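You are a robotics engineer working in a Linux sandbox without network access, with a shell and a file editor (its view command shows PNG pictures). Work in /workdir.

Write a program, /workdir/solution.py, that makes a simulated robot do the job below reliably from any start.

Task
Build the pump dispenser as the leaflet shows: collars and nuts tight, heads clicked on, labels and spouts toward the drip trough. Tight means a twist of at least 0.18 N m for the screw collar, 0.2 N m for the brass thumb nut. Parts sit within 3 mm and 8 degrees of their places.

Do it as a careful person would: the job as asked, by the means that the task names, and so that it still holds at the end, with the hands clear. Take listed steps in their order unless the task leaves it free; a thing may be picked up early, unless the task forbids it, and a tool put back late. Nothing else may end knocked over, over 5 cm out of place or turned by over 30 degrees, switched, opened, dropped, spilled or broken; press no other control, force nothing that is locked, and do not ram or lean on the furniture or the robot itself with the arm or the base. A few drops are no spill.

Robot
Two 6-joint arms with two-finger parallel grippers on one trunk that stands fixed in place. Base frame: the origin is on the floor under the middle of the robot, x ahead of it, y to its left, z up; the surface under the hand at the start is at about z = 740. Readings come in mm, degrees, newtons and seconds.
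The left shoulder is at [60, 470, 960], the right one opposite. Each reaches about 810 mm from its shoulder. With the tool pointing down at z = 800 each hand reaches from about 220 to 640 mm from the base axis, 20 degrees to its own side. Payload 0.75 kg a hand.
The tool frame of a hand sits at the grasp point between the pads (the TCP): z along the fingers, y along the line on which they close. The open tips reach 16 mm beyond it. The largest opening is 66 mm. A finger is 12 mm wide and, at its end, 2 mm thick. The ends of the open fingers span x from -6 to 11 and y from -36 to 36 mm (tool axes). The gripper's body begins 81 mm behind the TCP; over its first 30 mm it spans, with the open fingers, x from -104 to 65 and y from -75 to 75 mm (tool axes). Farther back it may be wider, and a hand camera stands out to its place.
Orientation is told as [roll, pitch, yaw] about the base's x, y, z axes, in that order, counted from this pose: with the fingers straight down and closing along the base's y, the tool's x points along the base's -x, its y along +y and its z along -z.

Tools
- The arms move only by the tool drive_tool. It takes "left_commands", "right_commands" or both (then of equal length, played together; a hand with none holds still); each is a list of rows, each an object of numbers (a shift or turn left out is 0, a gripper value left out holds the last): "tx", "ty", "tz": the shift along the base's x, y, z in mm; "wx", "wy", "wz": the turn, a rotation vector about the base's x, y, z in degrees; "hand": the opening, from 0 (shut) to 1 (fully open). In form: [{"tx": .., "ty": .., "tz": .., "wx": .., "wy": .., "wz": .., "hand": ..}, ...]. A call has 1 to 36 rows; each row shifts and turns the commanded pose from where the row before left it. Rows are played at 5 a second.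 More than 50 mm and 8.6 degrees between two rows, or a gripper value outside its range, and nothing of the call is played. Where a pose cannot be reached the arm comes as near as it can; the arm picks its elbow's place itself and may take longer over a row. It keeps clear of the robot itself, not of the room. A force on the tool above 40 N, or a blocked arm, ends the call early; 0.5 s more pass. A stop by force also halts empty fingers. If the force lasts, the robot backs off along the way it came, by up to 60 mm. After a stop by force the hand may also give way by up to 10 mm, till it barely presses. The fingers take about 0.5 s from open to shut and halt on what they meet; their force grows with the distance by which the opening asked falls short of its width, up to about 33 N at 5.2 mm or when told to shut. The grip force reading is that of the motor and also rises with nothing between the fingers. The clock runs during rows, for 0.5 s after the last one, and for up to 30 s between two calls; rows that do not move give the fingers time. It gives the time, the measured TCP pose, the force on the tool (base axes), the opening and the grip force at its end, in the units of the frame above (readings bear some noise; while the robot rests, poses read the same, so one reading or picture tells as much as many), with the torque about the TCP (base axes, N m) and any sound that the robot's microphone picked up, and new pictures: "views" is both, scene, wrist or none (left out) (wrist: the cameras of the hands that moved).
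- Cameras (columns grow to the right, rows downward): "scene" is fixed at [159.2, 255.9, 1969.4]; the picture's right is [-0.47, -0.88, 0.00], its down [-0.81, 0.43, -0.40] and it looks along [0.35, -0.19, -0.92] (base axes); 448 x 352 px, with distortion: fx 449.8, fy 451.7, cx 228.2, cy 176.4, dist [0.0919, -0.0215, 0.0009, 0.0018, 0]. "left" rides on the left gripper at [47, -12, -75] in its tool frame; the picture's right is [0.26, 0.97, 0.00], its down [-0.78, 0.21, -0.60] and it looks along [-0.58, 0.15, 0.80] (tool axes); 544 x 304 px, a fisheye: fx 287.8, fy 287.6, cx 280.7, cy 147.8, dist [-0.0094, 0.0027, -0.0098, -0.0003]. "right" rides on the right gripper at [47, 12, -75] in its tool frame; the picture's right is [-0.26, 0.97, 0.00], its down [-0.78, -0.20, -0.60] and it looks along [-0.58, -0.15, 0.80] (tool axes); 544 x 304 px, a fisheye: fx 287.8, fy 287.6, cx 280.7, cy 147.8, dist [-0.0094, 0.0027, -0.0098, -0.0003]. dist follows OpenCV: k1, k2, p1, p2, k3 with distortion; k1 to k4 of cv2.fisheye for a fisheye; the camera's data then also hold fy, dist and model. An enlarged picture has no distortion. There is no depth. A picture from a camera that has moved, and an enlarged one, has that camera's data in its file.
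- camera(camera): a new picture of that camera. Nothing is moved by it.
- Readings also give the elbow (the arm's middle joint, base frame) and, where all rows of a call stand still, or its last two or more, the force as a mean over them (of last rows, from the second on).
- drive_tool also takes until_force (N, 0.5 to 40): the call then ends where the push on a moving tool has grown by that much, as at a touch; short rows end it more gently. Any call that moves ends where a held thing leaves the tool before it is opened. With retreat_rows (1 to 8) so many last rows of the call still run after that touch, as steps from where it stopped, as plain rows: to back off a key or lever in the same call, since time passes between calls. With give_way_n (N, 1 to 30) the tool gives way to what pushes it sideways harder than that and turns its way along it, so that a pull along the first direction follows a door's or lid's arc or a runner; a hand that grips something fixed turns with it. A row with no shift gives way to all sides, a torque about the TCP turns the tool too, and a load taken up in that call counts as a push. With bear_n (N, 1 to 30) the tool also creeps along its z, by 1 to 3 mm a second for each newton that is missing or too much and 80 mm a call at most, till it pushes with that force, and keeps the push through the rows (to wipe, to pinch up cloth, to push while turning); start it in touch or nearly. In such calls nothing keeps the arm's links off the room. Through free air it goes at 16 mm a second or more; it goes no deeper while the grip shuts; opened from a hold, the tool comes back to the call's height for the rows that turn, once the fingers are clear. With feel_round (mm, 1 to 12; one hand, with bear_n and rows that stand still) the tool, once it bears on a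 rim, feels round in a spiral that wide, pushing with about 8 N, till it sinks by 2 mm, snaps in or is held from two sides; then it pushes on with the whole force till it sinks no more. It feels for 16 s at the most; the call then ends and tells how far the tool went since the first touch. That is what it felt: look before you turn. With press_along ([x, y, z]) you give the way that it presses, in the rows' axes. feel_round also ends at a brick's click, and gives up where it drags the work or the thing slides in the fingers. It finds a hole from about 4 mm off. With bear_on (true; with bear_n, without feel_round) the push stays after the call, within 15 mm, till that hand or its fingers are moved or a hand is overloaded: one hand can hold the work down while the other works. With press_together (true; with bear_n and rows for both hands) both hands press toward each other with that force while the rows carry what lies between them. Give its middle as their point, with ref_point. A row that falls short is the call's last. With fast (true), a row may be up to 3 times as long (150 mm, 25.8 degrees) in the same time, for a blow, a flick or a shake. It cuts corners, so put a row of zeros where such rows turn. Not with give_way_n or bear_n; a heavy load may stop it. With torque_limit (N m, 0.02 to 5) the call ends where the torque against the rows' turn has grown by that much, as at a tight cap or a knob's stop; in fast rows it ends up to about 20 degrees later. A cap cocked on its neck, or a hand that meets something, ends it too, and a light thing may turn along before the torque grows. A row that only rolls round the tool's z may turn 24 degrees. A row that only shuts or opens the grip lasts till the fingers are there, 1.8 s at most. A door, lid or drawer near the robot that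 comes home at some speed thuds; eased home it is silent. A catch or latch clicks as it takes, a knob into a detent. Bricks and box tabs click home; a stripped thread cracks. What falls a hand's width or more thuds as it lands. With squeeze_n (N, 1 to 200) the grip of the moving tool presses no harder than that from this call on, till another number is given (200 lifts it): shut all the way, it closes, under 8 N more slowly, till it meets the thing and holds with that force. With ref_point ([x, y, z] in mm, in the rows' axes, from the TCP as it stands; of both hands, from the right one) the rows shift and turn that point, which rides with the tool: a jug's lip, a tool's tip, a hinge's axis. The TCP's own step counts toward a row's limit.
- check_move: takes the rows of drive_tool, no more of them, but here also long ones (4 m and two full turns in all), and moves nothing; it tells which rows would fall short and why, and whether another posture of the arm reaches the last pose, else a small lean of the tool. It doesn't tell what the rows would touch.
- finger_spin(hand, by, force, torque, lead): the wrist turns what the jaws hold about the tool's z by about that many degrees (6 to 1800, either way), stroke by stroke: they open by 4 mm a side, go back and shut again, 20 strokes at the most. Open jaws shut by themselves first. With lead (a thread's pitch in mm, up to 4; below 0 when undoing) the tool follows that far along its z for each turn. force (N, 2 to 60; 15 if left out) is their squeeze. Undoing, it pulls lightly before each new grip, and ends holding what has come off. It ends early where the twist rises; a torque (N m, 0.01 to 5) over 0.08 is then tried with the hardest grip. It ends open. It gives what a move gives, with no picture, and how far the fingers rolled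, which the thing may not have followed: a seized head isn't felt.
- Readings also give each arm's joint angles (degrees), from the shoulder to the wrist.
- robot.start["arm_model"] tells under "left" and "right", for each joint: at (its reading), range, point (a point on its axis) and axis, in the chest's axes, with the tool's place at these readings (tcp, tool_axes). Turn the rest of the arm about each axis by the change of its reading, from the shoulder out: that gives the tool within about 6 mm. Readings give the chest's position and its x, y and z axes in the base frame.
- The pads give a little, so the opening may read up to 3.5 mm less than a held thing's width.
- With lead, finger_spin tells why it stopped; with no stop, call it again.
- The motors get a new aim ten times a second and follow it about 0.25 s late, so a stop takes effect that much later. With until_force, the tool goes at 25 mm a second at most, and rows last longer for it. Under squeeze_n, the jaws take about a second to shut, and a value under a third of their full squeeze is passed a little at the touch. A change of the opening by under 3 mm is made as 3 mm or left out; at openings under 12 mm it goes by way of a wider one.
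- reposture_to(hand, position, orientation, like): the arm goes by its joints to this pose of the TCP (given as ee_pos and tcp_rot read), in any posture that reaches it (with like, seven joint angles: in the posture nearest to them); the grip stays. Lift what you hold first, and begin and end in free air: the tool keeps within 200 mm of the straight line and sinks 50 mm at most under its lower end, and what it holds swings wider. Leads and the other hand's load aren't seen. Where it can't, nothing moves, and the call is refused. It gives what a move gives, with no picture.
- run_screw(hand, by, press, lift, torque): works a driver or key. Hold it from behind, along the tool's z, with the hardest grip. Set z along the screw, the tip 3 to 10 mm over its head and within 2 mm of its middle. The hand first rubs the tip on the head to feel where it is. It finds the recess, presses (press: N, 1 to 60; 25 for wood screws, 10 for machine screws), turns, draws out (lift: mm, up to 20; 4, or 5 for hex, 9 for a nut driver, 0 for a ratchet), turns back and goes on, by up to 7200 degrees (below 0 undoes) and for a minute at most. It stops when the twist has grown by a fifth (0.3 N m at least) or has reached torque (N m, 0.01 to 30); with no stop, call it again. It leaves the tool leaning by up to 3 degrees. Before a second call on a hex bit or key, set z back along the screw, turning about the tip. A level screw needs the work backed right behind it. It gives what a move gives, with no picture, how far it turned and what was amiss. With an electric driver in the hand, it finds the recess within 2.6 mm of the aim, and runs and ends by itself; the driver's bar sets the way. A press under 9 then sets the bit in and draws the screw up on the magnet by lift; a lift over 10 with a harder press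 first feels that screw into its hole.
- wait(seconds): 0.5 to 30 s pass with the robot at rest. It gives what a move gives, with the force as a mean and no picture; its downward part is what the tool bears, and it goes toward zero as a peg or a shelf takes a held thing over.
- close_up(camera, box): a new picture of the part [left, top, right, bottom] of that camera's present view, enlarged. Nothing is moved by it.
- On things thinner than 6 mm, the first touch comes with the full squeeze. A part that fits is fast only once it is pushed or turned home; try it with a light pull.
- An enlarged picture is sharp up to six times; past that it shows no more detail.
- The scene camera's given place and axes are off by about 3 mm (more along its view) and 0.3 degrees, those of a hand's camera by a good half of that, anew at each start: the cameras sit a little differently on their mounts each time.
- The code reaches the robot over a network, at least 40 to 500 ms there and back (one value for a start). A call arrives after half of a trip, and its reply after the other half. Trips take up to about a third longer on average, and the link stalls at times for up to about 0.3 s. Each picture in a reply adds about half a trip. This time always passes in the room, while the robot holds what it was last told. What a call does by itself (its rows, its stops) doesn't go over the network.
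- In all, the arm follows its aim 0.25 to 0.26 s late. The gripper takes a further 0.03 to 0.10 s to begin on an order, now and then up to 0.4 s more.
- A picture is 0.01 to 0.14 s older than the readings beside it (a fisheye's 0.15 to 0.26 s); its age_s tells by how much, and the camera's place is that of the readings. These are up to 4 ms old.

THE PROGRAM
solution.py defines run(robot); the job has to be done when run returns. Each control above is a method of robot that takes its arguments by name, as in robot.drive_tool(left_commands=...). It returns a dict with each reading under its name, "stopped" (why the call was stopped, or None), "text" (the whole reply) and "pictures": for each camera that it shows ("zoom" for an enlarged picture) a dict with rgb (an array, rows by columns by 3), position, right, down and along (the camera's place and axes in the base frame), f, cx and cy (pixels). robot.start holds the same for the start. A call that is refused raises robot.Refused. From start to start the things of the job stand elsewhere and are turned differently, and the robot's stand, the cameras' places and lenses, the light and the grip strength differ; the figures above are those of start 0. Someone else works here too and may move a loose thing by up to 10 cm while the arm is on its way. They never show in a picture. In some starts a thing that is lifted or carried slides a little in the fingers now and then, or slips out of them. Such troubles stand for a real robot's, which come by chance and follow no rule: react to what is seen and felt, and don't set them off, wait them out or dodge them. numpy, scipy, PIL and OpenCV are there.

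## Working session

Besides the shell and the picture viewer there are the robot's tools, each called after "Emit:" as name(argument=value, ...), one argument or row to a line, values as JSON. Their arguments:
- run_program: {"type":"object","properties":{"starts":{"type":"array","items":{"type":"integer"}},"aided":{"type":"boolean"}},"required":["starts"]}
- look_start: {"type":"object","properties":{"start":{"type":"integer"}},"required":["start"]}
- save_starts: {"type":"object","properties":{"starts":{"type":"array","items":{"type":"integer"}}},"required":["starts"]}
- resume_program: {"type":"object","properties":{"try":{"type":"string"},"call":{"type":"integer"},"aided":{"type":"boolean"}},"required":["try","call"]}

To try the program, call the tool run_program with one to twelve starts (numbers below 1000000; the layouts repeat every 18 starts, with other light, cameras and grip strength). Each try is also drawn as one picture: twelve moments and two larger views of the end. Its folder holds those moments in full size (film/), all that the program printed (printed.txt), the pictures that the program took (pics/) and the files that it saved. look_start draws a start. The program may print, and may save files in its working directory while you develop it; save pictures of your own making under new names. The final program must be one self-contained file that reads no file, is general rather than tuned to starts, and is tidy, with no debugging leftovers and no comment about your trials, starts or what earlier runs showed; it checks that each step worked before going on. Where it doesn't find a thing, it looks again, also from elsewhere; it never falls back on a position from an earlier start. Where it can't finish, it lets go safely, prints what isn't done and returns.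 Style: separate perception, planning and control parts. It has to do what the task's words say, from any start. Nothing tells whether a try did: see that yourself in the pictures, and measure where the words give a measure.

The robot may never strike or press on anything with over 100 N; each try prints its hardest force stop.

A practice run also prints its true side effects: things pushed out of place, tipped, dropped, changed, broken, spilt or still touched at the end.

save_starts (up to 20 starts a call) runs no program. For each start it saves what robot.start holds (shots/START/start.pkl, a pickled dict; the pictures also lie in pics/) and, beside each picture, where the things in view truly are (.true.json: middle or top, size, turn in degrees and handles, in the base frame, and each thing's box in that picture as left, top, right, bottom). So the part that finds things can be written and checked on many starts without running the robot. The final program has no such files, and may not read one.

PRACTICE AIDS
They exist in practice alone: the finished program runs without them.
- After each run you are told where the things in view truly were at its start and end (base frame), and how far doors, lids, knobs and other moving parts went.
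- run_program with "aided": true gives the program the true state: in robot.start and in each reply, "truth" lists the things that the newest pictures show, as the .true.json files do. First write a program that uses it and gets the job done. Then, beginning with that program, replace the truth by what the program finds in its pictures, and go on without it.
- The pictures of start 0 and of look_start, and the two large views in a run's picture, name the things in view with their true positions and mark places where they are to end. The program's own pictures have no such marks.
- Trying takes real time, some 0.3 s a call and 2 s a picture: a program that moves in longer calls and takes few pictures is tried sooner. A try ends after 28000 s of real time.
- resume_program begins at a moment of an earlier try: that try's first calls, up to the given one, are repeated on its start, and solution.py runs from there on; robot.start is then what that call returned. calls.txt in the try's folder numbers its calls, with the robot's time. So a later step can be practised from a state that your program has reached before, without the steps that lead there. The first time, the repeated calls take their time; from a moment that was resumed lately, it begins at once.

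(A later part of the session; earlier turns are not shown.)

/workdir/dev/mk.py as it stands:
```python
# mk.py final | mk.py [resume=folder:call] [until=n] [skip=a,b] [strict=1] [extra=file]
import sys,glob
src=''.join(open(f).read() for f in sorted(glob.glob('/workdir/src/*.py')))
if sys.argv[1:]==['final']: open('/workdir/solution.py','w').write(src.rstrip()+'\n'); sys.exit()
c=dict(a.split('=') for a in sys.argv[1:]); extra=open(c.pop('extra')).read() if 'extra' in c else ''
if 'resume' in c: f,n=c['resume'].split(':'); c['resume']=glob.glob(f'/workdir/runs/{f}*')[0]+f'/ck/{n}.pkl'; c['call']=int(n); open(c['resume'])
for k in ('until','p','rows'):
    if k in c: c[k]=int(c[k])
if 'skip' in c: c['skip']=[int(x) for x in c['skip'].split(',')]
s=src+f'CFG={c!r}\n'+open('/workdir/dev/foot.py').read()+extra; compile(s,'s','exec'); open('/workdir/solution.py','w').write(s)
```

```bash
cd /workdir && cat src/j_job*
```

```text
# ======================================================================================
# The job
# ======================================================================================

class Job(Robot):
    LAID_OUT = (STAND, SHAMPOO, BODY_WASH, RACK, BAR, CONDITIONER, TROUGH) + 3 * (HEAD,) + 3 * (COLLAR,) + 2 * (NUT,)

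    def __init__(self, robot):
        super().__init__(robot)
        self.leaflet, self.cradle = Thing(self.world, LEAFLET), Thing(self.world, CRADLE)
        self.laid_out = [Thing(self.world, kind) for kind in self.LAID_OUT]
        self.tubes = [Thing(self.world, TUBE) for _ in SLEEVE_YS]
        self.stand, self.rack, self.bar = (self.laid_out[self.LAID_OUT.index(kind)] for kind in (STAND, RACK, BAR))
        self.builder = self.arms[BUILDER]
        self.places = leaflet_places(self.stand)

    def take_stock(self):
        """Finds all things, and calibrates each hand against them."""
        world = self.world
        for arm in self.arms.values():
            arm.get_in_step()
        self.clear_view(TABLE_AREA)
        if self.leaflet.lost:
            overview = Sight(world, View(self.robot.camera(camera="scene")["pictures"]["scene"]), world.scene)
            overview.find(self.leaflet, TABLE_AREA + [(300, 0), (150, 0)])
        if not self.locate(self.laid_out):
            raise Setback("not found: " + ", ".join(thing.kind.name for thing in self.laid_out if thing.lost))
        world.put(self.cradle, None, shifted(self.bar.pose, -CRADLE_TOP * UP), 3 * ON_TABLE)
        for tube, y in zip(self.tubes, SLEEVE_YS):
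            world.put(tube, self.rack, pose_of((0, y, SLEEVE_TOP)), (1.5, 1.5, 0.3, 0.5, 0.5, 0.1))
        for side, thing in (("right", self.bar), ("left", self.stand)):
            sight = self.peer_at(thing.position + (-60, 0, 0), thing, side=side)
            (sight or self.arms[side].sight()).calibrate()

    def bring_stand(self, leeway=-4.0):
        """Clears the way and drags the stand until the builder reaches all of it."""
        for _ in range(20):
            if beyond_reach(self.stand.pose) < leeway:
                return
            drag = plan_drag(self.world, self.stand)
            if not drag:
                break
            rooms = drag_room(self.stand, drag)
            blocking = in_the_way(self.world, self.stand, *rooms)
            if not blocking:
                self.drag(self.stand, drag)
            elif not any(self.shift(thing, np.vstack(rooms)) for thing in blocking):
                break
            self.recover()
        raise Setback("the stand cannot be brought into reach")

    def plan_fit(self, place, thing):
        return plan_carry(self.world, self.builder.hand, thing, place.pose, place.rims[0] + 12, True)

    def fetch(self, place):
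        """Has the builder pick up a part for a place, after those out of its reach or fallen were set up for it."""
        used = [other.thing for other in self.places if other.done]
        parts = [place.thing] if place.thing else [thing for thing in self.world.all(place.kind) if thing not in used]
        for thing in 5 * parts:
            if self.plan_fit(place, thing).cost == np.inf and self.shift(thing):
                self.recover()
        if place.kind in FLASKS:
            self.read_label(parts[0])
        carry = min((self.plan_fit(place, thing) for thing in parts), key=lambda carry: carry.cost)
        if carry.cost == np.inf:
            raise Setback(f"no {place.kind.name} can be taken to its place")
        self.pick(carry)

    def take_hold(self, place):
        """Grips a part that is in its place already, and turns it to face the right way."""
        carry = self.plan_fit(place, place.thing)
        if carry.cost == np.inf:
            raise Setback(f"the {place.kind.name} cannot be gripped in its place")
        arm = self.grasp(carry)
        back = twist_about(place.thing.position, place.miss(place.thing) * (0, 0, 0, 0, 0, -1))
        arm.go(back @ arm.hand.pose, push=TOUCH)
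        place.thing.local = spun(place.thing.local, yaw_of(back))

    def fit(self, place):
        """One part of the leaflet. After a setback, it goes on from where the part has got to."""
        self.bring_stand(leeway=12)
        thing = place.thing = next(filter(place.bears, self.world.all(place.kind)), None)
        if not (thing and place.seats(thing) and (place.fast or not place.proud)):
            self.builder.heard = ""
            if thing and place.proud and place.holds(thing):
                self.take_hold(place)
            else:
                self.fetch(place)
                self.insert(self.builder, place)
            self.fasten(place)
        self.check(place)

    def fasten(self, place):
        """Screws or presses the gripped part home, if it needs that, and lets go of it."""
        arm, thing = self.builder, place.thing
        thing.fitted = True
        try:
            if place.proud and not place.fast:
                place.fast = Screwing(arm, place).run() if place.kind.thread else snaps_on(arm)
            if place.kind is TROUGH:
                rub_in(arm, place)
        finally:
            self.release(arm, thing)
            self.world.loosen(self.stand, 0.5 * ON_TABLE)
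        if place.kind is HEAD:
            self.world.loosen(thing, (0, 0, 5, 0, 0, 0))
            if not place.fast and arm.look(thing, self.stand).confirms(thing):
                place.fast = press_with_fingertips(arm, thing)

    def check(self, place):
        """Sees that a part sits right: from where the hand is, or else from elsewhere."""
        thing = place.thing
        if not (self.builder.look(thing, self.stand).confirms(thing) and place.seats(thing)) or place.kind is TROUGH:
            self.world.loosen(thing, (2, 2, 3, 3, 3, 4))
            sights = [self.peer_at(thing.grip_point, thing, self.stand, azimuth=yaw_of(self.stand.pose) + side)
                      for side in place.sides]
            thing.lost = not any(sight and sight.confirms(thing) for sight in sights)
            self.recover()
        if place.kind in FLASKS and place.holds(thing):
            self.read_label(thing)
        if not place.seats(thing):
            raise Setback(f"the {place.kind.name} does not sit right")
        if place.kind.thread and not place.fast:
            raise Setback(f"the {place.kind.name} does not get tight")
        place.done = thing.fitted = True

    def inspect(self):
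        """A last look from the front; a head that has been turned since it was fitted is turned back."""
        heads = [place for place in self.places if place.kind is HEAD]
        for place in heads:
            self.world.loosen(place.thing, (0, 0, 0, 0, 0, 6))
        things = [place.thing for place in heads]
        sight = self.peer_at(things[1].position, *things, azimuth=yaw_of(self.stand.pose))
        for place in heads:
            place.done = bool(sight) and sight.confirms(place.thing) and place.seats(place.thing)
            if not place.done:
                self.fit(place)

    def put_away(self, arm):
        """Frees a hand: a tube goes back into the rack, anything else onto the table."""
        thing = arm.hand.held
        if thing.kind is TUBE:
            self.insert(arm, free_sleeve(self.world, self.rack))
            self.release(arm, thing)
        else:
            self.set_down(arm, itertools.islice(free_spots(self.world, arm.hand, thing), 20))

    def find_lost(self):
        things = self.laid_out + self.tubes
        for thing in 3 * things:
            if thing.lost and not self.search_for(thing):
                break
        for thing in things:
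            if thing.lost:
                raise Setback(f"the {thing.kind.name} cannot be found")

    def recover(self):
        """Finds what has been lost, and frees the hands."""
        self.find_lost()
        for arm in self.arms.values():
            if arm.hand.held:
                self.put_away(arm)
                self.find_lost()

    def steps(self):
        fits = [functools.partial(self.fit, place) for place in self.places]
        return [self.take_stock, self.bring_stand, *fits, self.inspect]

    def attempt(self, step, tries=12):
        """Does a step, trying again after each setback."""
        for left in reversed(range(tries)):
            try:
                if step != self.take_stock:
                    self.recover()
                return step()
            except MISHAPS as setback:
                if not left:
                    raise
                print(f"Trying again, as {setback}.")

    def wind_up(self):
        """Lets go of what is held, takes the hands clear and tells what is left undone."""
        for _, arm in itertools.product(range(3), self.arms.values()):
            with contextlib.suppress(*MISHAPS):
                if arm.hand.held:
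                    self.put_away(arm)
            with contextlib.suppress(*MISHAPS):
                arm.rest()
        undone = [place.kind.name for place in self.places if not place.done]
        print("Not done: " + ", ".join(undone) + "." if undone else "The dispenser is built.")


def run(robot):
    job = Job(robot)
    try:
        for step in job.steps():
            job.attempt(step)
    except MISHAPS as setback:
        print(f"Giving up, as {setback}.")
    finally:
        job.wind_up()
```

```bash
cd /workdir && sed -i 's/def attempt(self, step, tries=12)/def attempt(self, step, tries=20)/' src/j_job.py && python dev/mk.py final && wc solution.py && sed -n 1,560p solution.py
```

```text
  2570  14800 125741 solution.py
"""Builds the pump dispenser with two soft arms.

The left arm pulls the stand into its own reach and assembles the parts in the leaflet's order;
the right arm passes it the parts that lie too far off. Every grasp and every fit is aimed by
matching edge models of the parts to the hand camera's picture.

Units are millimetres, degrees and newtons; a pose is a 4 x 4 matrix.
"""
import contextlib
import copy
import functools
import itertools
from dataclasses import dataclass, replace

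import cv2
import numpy as np
from scipy.spatial.transform import Rotation

# ======================================================================================
# Geometry
# ======================================================================================

TABLE_Z = 740.0
TABLE_AREA = np.array([(225.0, -570.0), (830.0, 630.0)])      # where things are laid out
TABLE_TOP = np.array([(200.0, -650.0), (900.0, 700.0)])       # where they may roll
UP = np.array([0.0, 0.0, 1.0])


def unit(v):
    v = np.asarray(v, float)
    return v / np.maximum(np.linalg.norm(v, axis=-1, keepdims=True), 1e-9)


def wrap(angle, period=360.0):
    return (angle + period / 2) % period - period / 2


def turn(vector):
    """The rotation matrix of a rotation vector."""
    return cv2.Rodrigues(np.radians(np.asarray(vector, float)))[0]


def turn_vector(rotation):
    return Rotation.from_matrix(rotation).as_rotvec(degrees=True)


def pose_of(position=(0, 0, 0), rotation=None):
    pose = np.eye(4)
    pose[:3, 3] = position
    if rotation is not None:
        pose[:3, :3] = rotation
    return pose


def upright(x, y, z=TABLE_Z, yaw=0.0):
    return pose_of((x, y, z), turn((0, 0, yaw)))


def inverse(pose):
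    return pose_of(-pose[:3, :3].T @ pose[:3, 3], pose[:3, :3].T)


def apply(pose, points):
    return np.asarray(points, float) @ pose[:3, :3].T + pose[:3, 3]


def shifted(pose, shift):
    return pose_of(pose[:3, 3] + shift, pose[:3, :3])


def spun(pose, angle):
    return pose @ pose_of(rotation=turn(angle * UP))


def yaw_of(pose):
    return np.degrees(np.arctan2(pose[1, 0], pose[0, 0]))


def tilt_of(pose):
    return np.degrees(np.arccos(np.clip(pose[2, 2], -1, 1)))


def heading(vector):
    return np.degrees(np.arctan2(vector[1], vector[0]))


def twist_about(pivot, twist):
    """The motion that shifts a pivot by twist[:3] and turns about it by twist[3:]."""
    rotation = turn(twist[3:])
    return pose_of(pivot + twist[:3] - rotation @ pivot, rotation)


def twist_between(start, end, pivot=None):
    """The twist about a pivot (the start's origin, unless given) that leads from start to end."""
    pivot = start[:3, 3] if pivot is None else pivot
    motion = end @ inverse(start)
    return np.r_[apply(motion, pivot) - pivot, turn_vector(motion[:3, :3])]


def lever(pose, pivot):
    """The matrix that turns a twist in a pose's own axes into a twist about the pivot."""
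    rotation = pose[:3, :3]
    swing = np.radians(np.cross(rotation.T, pivot - pose[:3, 3]).T)
    return np.block([[rotation, swing], [np.zeros((3, 3)), rotation]])


def blend(start, end, share):
    return twist_about(start[:3, 3], share * twist_between(start, end)) @ start


def table_grid(step, area=TABLE_AREA):
    x, y = np.meshgrid(*(np.arange(low, high + 1, step) for low, high in np.transpose(area)))
    return np.c_[x.ravel(), y.ravel(), np.full(x.size, TABLE_Z)]


def around(point, radius):
    return np.clip(point[:2], *TABLE_TOP) + np.array([(-radius,), (radius,)])


def corners_of(box):
    return np.array(list(itertools.product(*np.transpose(box))), float)


def hoops(start, end, radius, count):
    """Rings of points along a rod."""
    angles = np.linspace(0, 2 * np.pi, 10, endpoint=False)
    ring = radius * np.c_[np.cos(angles), np.sin(angles)] @ np.linalg.svd((end - start)[None])[2][1:]
    return [centre + ring for centre in np.linspace(start, end, count)]


class Shape:
    """The edges that a thing shows in a picture, and the boxes and rods that it fills."""

    SPACING = 2.5

    def __init__(self, dark=False):
        self.dark = dark
        self.points = np.zeros((0, 3))
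        self.tangents = np.zeros((0, 3))
        self.radii = np.zeros(0)
        self.boxes = []
        self.rods = []

    def _add(self, points, tangents, radius):
        self.points = np.vstack([self.points, points])
        self.tangents = np.vstack([self.tangents, np.broadcast_to(tangents, points.shape)])
        self.radii = np.r_[self.radii, np.full(len(points), radius)]

    def line(self, start, end, radius=0.0):
        """A straight edge; with a radius, the two outlines of a rod about that line."""
        start, end = np.array(start, float), np.array(end, float)
        count = max(3, round(np.linalg.norm(end - start) / self.SPACING))
        points = start + (np.arange(count)[:, None] + 0.5) / count * (end - start)
        for side in (radius, -radius) if radius else (0.0,):
            self._add(points, unit(end - start), side)

    def loop(self, corners, radius=0.0):
        for start, end in zip(corners, corners[1:] + corners[:1]):
            self.line(start, end, radius)

    def frame(self, x, y, z, half_x, half_y, radius=0.0):
        signs = ((1, 1), (1, -1), (-1, -1), (-1, 1))
        self.loop([(x + i * half_x, y + j * half_y, z) for i, j in signs], radius)

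    def ring(self, x, y, z, radius):
        angles = np.linspace(0, 2 * np.pi, max(12, round(radius * 4)), endpoint=False)
        cos, sin, zero = np.cos(angles), np.sin(angles), 0 * angles
        self._add(np.c_[x + radius * cos, y + radius * sin, z + zero], np.c_[-sin, cos, zero], 0.0)

    def fill(self, x, y, low, high, half_x, half_y):
        self.boxes.append([(x - half_x, y - half_y, low), (x + half_x, y + half_y, high)])

    def box(self, x, y, low, high, half_x, half_y, solid=True):
        for z in (low, high):
            self.frame(x, y, z, half_x, half_y)
        for i, j in itertools.product((-half_x, half_x), (-half_y, half_y)):
            self.line((x + i, y + j, low), (x + i, y + j, high))
        if solid:
            self.fill(x, y, low, high, half_x, half_y)

    def rod(self, start, end, radius):
        self.line(start, end, radius)
        self.rods.append((np.array(start, float), np.array(end, float), radius))

    def cylinder(self, x, y, low, high, radius):
        self.rod((x, y, low), (x, y, high), radius)
        self.ring(x, y, low, radius)
        self.ring(x, y, high, radius)

    def rounded_box(self, low, high, half_x, half_y, radius):
        a, b = half_x - radius, half_y - radius
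        corners = [(a, b), (a, -b), (-a, -b), (-a, b)]
        for corner, following in zip(corners, corners[1:] + corners[:1]):
            self.rod((*corner, low + radius), (*corner, high - radius), radius)
            for z in (low + radius, high - radius):
                self.rod((*corner, z), (*following, z), radius)
        self.fill(0, 0, low, high, a, b)
        self.fill(0, 0, low + radius, high - radius, half_x, b)
        self.fill(0, 0, low + radius, high - radius, a, half_y)

    def skin(self):
        """Points on the surface, a few millimetres apart."""
        clouds = [self.points[self.radii == 0]]
        for start, end, radius in self.rods:
            clouds += hoops(start, end, radius, 2 + int(np.linalg.norm(end - start) / 8))
        for low, high in np.array(self.boxes):
            grid = np.array(list(itertools.product(*map(np.linspace, low, high, 2 + (high - low).astype(int) // 14))))
            clouds.append(grid[np.any((grid == low) | (grid == high), axis=1)])
        cloud = np.vstack(clouds)
        return cloud[np.unique(np.floor(cloud / 4), axis=0, return_index=True)[1]]

    def hulls(self):
        """Convex point sets that cover it."""
        return ([corners_of(box) for box in self.boxes]
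                + [np.vstack(hoops(start, end, radius, 2)) for start, end, radius in self.rods])

    def middle(self):
        return (self.skin.min(0) + self.skin.max(0)) / 2

    def radius(self):
        return np.linalg.norm(self.skin - self.middle, axis=1).max() + 1

    def core(self):
        """Some sixty points spread through the inside."""
        random = np.random.default_rng(0)
        clouds = [random.uniform(low, high, (1 + int(np.prod(np.subtract(high, low)) / 50), 3))
                  for low, high in self.boxes]
        for start, end, radius in self.rods:
            count = 1 + int(np.linalg.norm(end - start) * radius / 2)
            across = np.linalg.svd((end - start)[None])[2][1:]
            clouds.append(np.linspace(start, end, count) + random.uniform(-0.7, 0.7, (count, 2)) @ across * radius)
        return random.permutation(np.vstack(clouds))[:60]

    def edges(self, eye):
        """Edge points as seen from the eye, and the direction across each edge."""
        sight = eye - self.points
        sight -= self.tangents * np.sum(sight * self.tangents, axis=1, keepdims=True)
        across = unit(np.cross(self.tangents, sight))
        radii = self.radii[:, None]
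        lean = np.minimum(np.abs(radii) / (np.linalg.norm(sight, axis=1, keepdims=True) + 1e-6), 1)
        points = self.points + radii * np.sqrt(1 - lean ** 2) * across
        return points + np.abs(radii) * lean * unit(sight), across

    def depth(self, eye, rays, shrink=0.15):
        """How far each ray from the eye runs until it meets the shape (inf if it misses)."""
        nearest = np.full(len(rays), np.inf)
        slopes = 1 / np.where(np.abs(rays) < 1e-9, 1e-9, rays).T
        for low, high in self.boxes:
            a = (np.add(low, shrink) - eye)[:, None] * slopes
            b = (np.subtract(high, shrink) - eye)[:, None] * slopes
            enter, leave = np.minimum(a, b).max(0), np.maximum(a, b).min(0)
            nearest = np.where((enter < leave) & (leave > 0), np.minimum(nearest, enter), nearest)
        for start, end, radius in self.rods:
            length = np.linalg.norm(end - start)
            axis, offset = (end - start) / length, eye - start
            rise, height = rays @ axis + 1e-9, offset @ axis
            a, b = 1 - rise ** 2 + 1e-8, rays @ offset - rise * height
            gap = b * b - a * (offset @ offset - height ** 2 - (radius - shrink) ** 2)
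            root = np.sqrt(np.maximum(gap, 0))
            foot, top = -height / rise, (length - height) / rise
            enter = np.maximum((-b - root) / a, np.minimum(foot, top))
            leave = np.minimum((-b + root) / a, np.maximum(foot, top))
            nearest = np.where((enter < leave) & (leave > 0), np.minimum(nearest, enter), nearest)
        return nearest


# ======================================================================================
# The parts. Each frame lies under the part's middle, with -x toward label, spout or trough.
# ======================================================================================

PLATE_TOP, RAIL_TOP, POCKET_TOP, POST_TOP, STUD_TOP = 10.0, 15.0, 44.0, 122.0, 144.0
ROW_X, SEAT_X = 20.0, -34.0         # the row of pockets and posts; the trough's seat
POCKET_YS, POST_YS = (66.0, 0.0, -66.0), (112.0, -112.0)
NECK_TOP, STEM_TOP, TUBE_LENGTH = 106.0, 39.0, 95.0
LABEL = np.array([-22.3, 0.0, 68.0])        # the middle of the print on a flask
SLEEVE_YS, SLEEVE_TOP = (60.0, 0.0, -60.0), 109.0
CRADLE_TOP, BAR_THICKNESS = 18.0, 8.0
BAR_WEB = 7.3       # beside its middle hole: pads that close further than this have rolled the bar square to them


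def stand_shape():
    shape = Shape()
    shape.box(-0.4, 0, 2, PLATE_TOP, 56.5, 127.5)
    for y in POCKET_YS:
        shape.box(ROW_X, y, PLATE_TOP, POCKET_TOP, 25.8, 25.8, solid=False)
        shape.frame(ROW_X, y, POCKET_TOP, 23.1, 23.1)
        for wall in (-24.5, 24.5):
            shape.fill(ROW_X + wall, y, PLATE_TOP, POCKET_TOP, 1.3, 25.8)
            shape.fill(ROW_X, y + wall, PLATE_TOP, POCKET_TOP, 25.8, 1.3)
        shape.loop([(ROW_X - 26, y + dy, z) for dy, z in ((-22, 29.7), (22, 29.7), (22, 43.5), (-22, 43.5))])
    for y, side in zip(POST_YS, (1, -1)):
        shape.cylinder(ROW_X, y, PLATE_TOP, POST_TOP, 6.5)
        shape.rod((ROW_X, y, POST_TOP), (ROW_X, y, STUD_TOP), 2.9)
        rail = [(SEAT_X + x, side * end) for x, end in ((-17.8, 30), (-17.8, 96.3), (17.8, 96.3), (17.8, 30))]
        for z, (start, end) in itertools.product((PLATE_TOP, RAIL_TOP), zip(rail, rail[1:])):
            shape.line((*start, z), (*end, z))
        for x, middle, half_x, half_y in ((-19, 63, 1.2, 33), (19, 63, 1.2, 33), (0, 97.5, 20.2, 1.2)):
            shape.fill(SEAT_X + x, side * middle, PLATE_TOP - 1, RAIL_TOP, half_x, half_y)
    return shape


def trough_shape():
    shape = Shape(dark=True)
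    shape.box(0, 0, 2.7, 17.3, 16.4, 89)
    shape.box(0, 0, 2.7, 17.3, 10.4, 95)
    for x, y in itertools.product((-10.4, 10.4), (-89, 89)):
        shape.cylinder(x, y, 2.7, 17.3, 6)
    return shape


def flask_shape():
    shape = Shape()
    shape.rounded_box(0, 92, 22, 22, 5)
    shape.cylinder(0, 0, 92, NECK_TOP, 11.8)
    shape.ring(0, 0, NECK_TOP, 9)
    shape.loop([(-22.1, y, z) for y, z in ((-16.7, 42), (16.7, 42), (16.7, 82.5), (-16.7, 82.5))])
    return shape


def tube_shape():
    """The frame lies under the flange."""
    shape = Shape()
    for low, high, radius in ((0, 2, 12), (2, 16.5, 6.4), (19, STEM_TOP, 3.9)):
        shape.cylinder(0, 0, low, high, radius)
    shape.rod((0, 0, -28), (0, 0, -1), 7.5)
    shape.rod((0, 0, -TUBE_LENGTH), (0, 0, -36), 3)
    return shape


def collar_shape():
    shape = Shape(dark=True)
    shape.cylinder(0, 0, 0, 17, 16)
    return shape


def bar_shape():
    shape = Shape()
    shape.box(0, 0, 0, BAR_THICKNESS, 16, 125, solid=False)
    for side in (-1, 1):
        for x, y, half_x, half_y in ((12, 0, 4, 125), (0, 33, 16, 25), (0, 99.5, 16, 25.5)):
            shape.fill(side * x, side * y, 0, BAR_THICKNESS, half_x, half_y)
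    for y in POCKET_YS + POST_YS:
        shape.ring(0, y, BAR_THICKNESS, 8.7 if y in POCKET_YS else 3.4)
    return shape


def nut_shape():
    shape = Shape()
    shape.cylinder(0, 0, 5, 14.4, 12.9)
    shape.cylinder(0, 0, 0, 5, 6.9)
    shape.ring(0, 0, 15, 3.3)
    return shape


def head_shape():
    shape = Shape(dark=True)
    shape.cylinder(0, 0, 0, 21.2, 11.4)
    shape.rod((-10.4, 0, 18.1), (-39.7, 0, 18.1), 3.8)
    shape.rod((-39.7, 0, 18.1), (-46.2, 0, 10.8), 3.8)
    return shape


def rack_shape():
    shape = Shape()
    shape.box(0, 0, 0, 7, 28, 85)
    for y in SLEEVE_YS:
        shape.cylinder(0, y, 7, SLEEVE_TOP, 13)
    return shape


def cradle_shape():
    shape = Shape()
    shape.box(0, 0, 0, 4, 22, 72)
    for y in (-66, 66):
        shape.box(0, y, 4, CRADLE_TOP, 22, 6)
    return shape


def leaflet_shape():
    """A sheet that stands on its long edge."""
    shape = Shape()
    shape.loop([(0, 210, 0), (0, -210, 0), (0, -210, 299), (0, 210, 299)])
    shape.fill(0.5, 0, 0, 299, 0.5, 210)
    return shape


# Colours against the table's: bounds on log green, log red / green and log blue / green.
GREY = ((-0.55, -0.11, 0.08), (0.15, 0.0, 0.26))
SLATE = ((-1.1, -0.22, 0.1), (-0.2, -0.085, 0.4))
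BLACK = ((-9.0, -0.16, 0.0), (-0.55, 0.06, 0.5))
WHITE = ((-0.12, -0.1, 0.045), (9.0, 0.03, 0.3))
ORANGE = ((-1.2, 0.26, -9.0), (0.2, 9.0, -0.1))
GREEN = ((-1.2, -9.0, -0.5), (0.2, -0.22, 0.2))
BRASS = ((-1.2, 0.05, -9.0), (0.4, 0.3, -0.35))
WOOD = ((-1.0, 0.08, -0.4), (0.0, 0.3, -0.05))


@dataclass(frozen=True)
class Handle:
    """Where the pads close on a part."""
    point: tuple
    width: float
    approach: float             # the opening on the way there
    release: float              # the opening to let go of it
    play: float = 4.0           # how far from the width the pads may stop in a sound grip


@dataclass(frozen=True, eq=False)
class Kind:
    name: str
    shape: Shape
    colour: tuple
    span: float = 360.0         # the range of turns about z that are told apart; 0 if round
    handles: tuple = ()         # the usual one, then those for awkward cases
    rests: tuple = (np.eye(4),)     # its poses on a table at the origin: as laid out, then as fallen
    lift: float = 25.0          # how far it has to rise to come free
    thread: float = 0.0         # how far it sinks in a turn
    tight: float = 0.0          # N m
    flat: tuple = ()            # two radii between which its top is flat and its underside is not
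    score: float = 0.5          # how well it has to match to count as found


def lying(height, *turns):
    return pose_of(height * UP, functools.reduce(np.matmul, map(turn, turns)))


STANDING, SIDEWAYS, OVER = np.eye(4), (0, 90, 0), (0, 180, 0)
STAND = Kind("stand", stand_shape(), GREY, score=0.42)
TROUGH = Kind("drip trough", trough_shape(), BLACK, 180, (Handle((0, 0, 17.5), 33, 55, 36),), score=0.68)
SHAMPOO = Kind("shampoo flask", flask_shape(), ORANGE, 360,
               (Handle((0, 0, 101), 24, 46, 31), Handle((0, 0, 42), 51, 66, 64, 10)),
               (STANDING, lying(22, (0, -90, 0)), lying(29, (0, -90, 0), (0, 0, 45))), score=0.57)
CONDITIONER = replace(SHAMPOO, name="conditioner flask", colour=WHITE)
BODY_WASH = replace(SHAMPOO, name="body wash flask", colour=GREEN)
TUBE = Kind("dip tube", tube_shape(), WHITE, 0,
            (Handle((0, 0, 11), 13, 44, 22), Handle((0, 0, -20), 15, 30, 28), Handle((0, 0, -84), 6, 20, 20)),
            (lying(12, (0, 84.6, 0)),), lift=TUBE_LENGTH + 8)
COLLAR = Kind("screw collar", collar_shape(), BLACK, 0, (Handle((0, 0, 11), 32, 54, 39),),
              (STANDING, lying(16, SIDEWAYS), lying(17, OVER)), thread=3, tight=0.18, flat=(9.5, 13.8), score=0.68)
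BAR = Kind("locking bar", bar_shape(), GREY, 180,
           (Handle((0, 0, 5), 32, 54, 41), *(Handle((x, 0, 4), 10, 22, 19) for x in (-11.5, 11.5))),
           (pose_of(CRADLE_TOP * UP), STANDING), score=0.62)
NUT = Kind("thumb nut", nut_shape(), BRASS, 0, (Handle((0, 0, 10), 25.5, 47, 37),),
           (STANDING, lying(12.9, SIDEWAYS), lying(15, OVER)), thread=1, tight=0.2, flat=(5.5, 10.5))
HEAD = Kind("pump head", head_shape(), BLACK, 360, (Handle((0, 0, 11), 23, 45, 32), Handle((0, 0, 5), 23, 36, 30)),
            (STANDING, lying(11.4, SIDEWAYS), lying(22.5, OVER),
             lying(11.4, SIDEWAYS, (0, 0, 99.5)), lying(11.4, SIDEWAYS, (0, 0, -99.5))), score=0.68)
RACK = Kind("tube rack", rack_shape(), SLATE, 180, score=0.45)
CRADLE = Kind("bar rest", cradle_shape(), WOOD, 180)
LEAFLET = Kind("leaflet", leaflet_shape(), WHITE, 60, rests=(lying(0, (0, 30, 0)),))
FLASKS = (SHAMPOO, CONDITIONER, BODY_WASH)      # from left to right, as on the leaflet


# ======================================================================================
# The robot
# ======================================================================================

SIDES = {"left": -1, "right": 1}
TOOL_DOWN = np.diag([-1.0, 1.0, -1.0])
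UPPER_ARM, FOREARM, HAND_LENGTH = np.array([59.55, 0.0, 300.0]), 300.0, 200.0
FULL_OPENING, TIP_Z, PAD_GIVE = 66.0, 16.0, 1.5

# Convex hulls of a shut finger in the tool frame.
BLADE = np.array([(8.8, -0.2, 16), (8.8, 0.8, 16), (-1.2, -0.3, 16.1), (-29.5, 7.4, -68.5),
                  (24.9, 39.7, -68.5), (24.9, 9, -68.5), (-29.5, 39.7, -68.5)])
KNUCKLE = np.array([(17.7 + 10.5 * np.cos(a), y, -50.5 + 10.5 * np.sin(a))
                    for a in np.radians(range(-90, 91, 30)) for y in (6, 25)]
                   + [(x, y, -80) for x in (-20, 18) for y in (8, 34)])
# The gripper's rail, its two cameras and the wrist as boxes in the tool frame.
HAND_BOXES = np.array([[(-38, -75, -150), (38, 75, -68)], [(-104, -28, -150), (0, 28, -81)],
                       [(0, -32, -120), (66, 32, -66)], [(-40, -45, -245), (40, 45, -150)]])


def shoulder(side):
    return np.array([60.0, -470.0 * SIDES[side], 960.0])


def links(side, joints):
    """The pose of each link; the last one is the tool."""
    roll, pitch = SIDES[side] * UP, np.array([0.0, 1.0, 0.0])
    offsets = (shoulder(side), 0 * UP, UPPER_ARM, FOREARM * UP, 0 * UP, HAND_LENGTH * UP)
    steps = [pose_of(offset, turn(angle * axis))
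             for offset, axis, angle in zip(offsets, (roll, pitch, pitch, roll, pitch, roll), joints)]
    return list(itertools.accumulate(steps, np.matmul))


def tool_pose(side, joints):
    return links(side, joints)[-1]


def jacobian(side, joints, pivot=None):
    """The tool's twist about a pivot (the TCP, unless given) for each degree of each joint."""
    poses = links(side, joints)
    pivot = poses[-1][:3, 3] if pivot is None else pivot
    axes = np.array([pose[:3, 1] if i in (1, 2, 4) else SIDES[side] * pose[:3, 2] for i, pose in enumerate(poses)])
    return np.c_[np.radians(np.cross(axes, [pivot - pose[:3, 3] for pose in poses])), axes].T


def joints_for(side, pose):
    """The elbow-up, wrist-down posture for a tool pose; the arm is straight if that is too far."""
    wrist = pose[:3, 3] - HAND_LENGTH * pose[:3, 2] - shoulder(side)
    upper, bend = np.linalg.norm(UPPER_ARM), np.arctan2(UPPER_ARM[0], UPPER_ARM[2])
    elbow = np.arccos(np.clip((wrist @ wrist - upper ** 2 - FOREARM ** 2) / (2 * upper * FOREARM), -1, 1))
    swing = np.arctan2(wrist[1], wrist[0])
    lift = (np.arctan2(np.hypot(wrist[0], wrist[1]), wrist[2])
            - np.arctan2(FOREARM * np.sin(elbow), upper + FOREARM * np.cos(elbow)))
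    rest = (turn(np.degrees((0, 0, swing))) @ turn(np.degrees((0, lift + elbow, 0)))).T @ pose[:3, :3]
    sign = SIDES[side]
    return np.degrees([sign * swing, lift - bend, elbow + bend, sign * np.arctan2(rest[1, 2], rest[0, 2]),
                       np.arccos(np.clip(rest[2, 2], -1, 1)), sign * np.arctan2(rest[2, 1], -rest[2, 0])])


def gravity_load(side, joints):
    """The hand's lever on each joint, in metres: the joints sag in proportion to it."""
    weight_at = apply(tool_pose(side, joints), (0, 0, -HAND_LENGTH / 2))
    return -np.degrees(jacobian(side, joints, weight_at)[2]) / 1000


def finger_hulls(opening):
    return [(hull + (0, opening / 2, 0)) * (1, side, 1) for hull in (BLADE, KNUCKLE) for side in (-1, 1)]


def hand_hulls(opening):
    return [corners_of(box) for box in HAND_BOXES] + finger_hulls(opening)


def arm_hulls(side, joints, opening):
    """Convex point sets that cover the whole arm."""
    *poses, tool = links(side, joints)
    base, elbow, wrist = (pose[:3, 3] for pose in poses[1:4])
    ball = 58 * unit(np.delete(list(itertools.product((-1, 0, 1), repeat=3)), 13, axis=0))
    spine = (base - 150 * UP, base, elbow, wrist)
    return ([np.r_[start + ball, end + ball] for start, end in zip(spine, spine[1:])]
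            + [apply(tool, hull) for hull in hand_hulls(opening)])


def finger_shape(opening):
    """The edges of the fingers that stand out in their own hand's camera."""
    shape = Shape()
    for near, outer, far, far_base, outer_base, *_ in finger_hulls(opening)[:2]:
        shape.line(near, far)
        shape.line(far, far + 0.55 * (far_base - far))
        shape.line(outer, outer + 0.45 * (outer_base - outer))
    return shape


def hand_distance(points, opening, stroke):
    """How far the nearest of some points in the tool frame is from the hand, as each finger closes by a stroke."""
    x, y, z = points[:, 0], np.abs(points[:, 1]) - opening / 2, points[:, 2]
    back = TIP_Z - z
    gaps = [np.c_[np.maximum(0.98 * (x - 9 - 0.24 * back), 0.95 * (-x - 1.5 - 0.33 * back)),
                  np.maximum(-y - stroke, 0.91 * (y - 1.5 - 0.46 * back)), np.maximum(-back, back - 90)]]
    gaps += [np.maximum(low - points, points - high) for low, high in HAND_BOXES]
    gaps = np.vstack(gaps)
    return np.min(np.linalg.norm(np.maximum(gaps, 0), axis=1) + np.minimum(gaps.max(1), 0), initial=np.inf)
```

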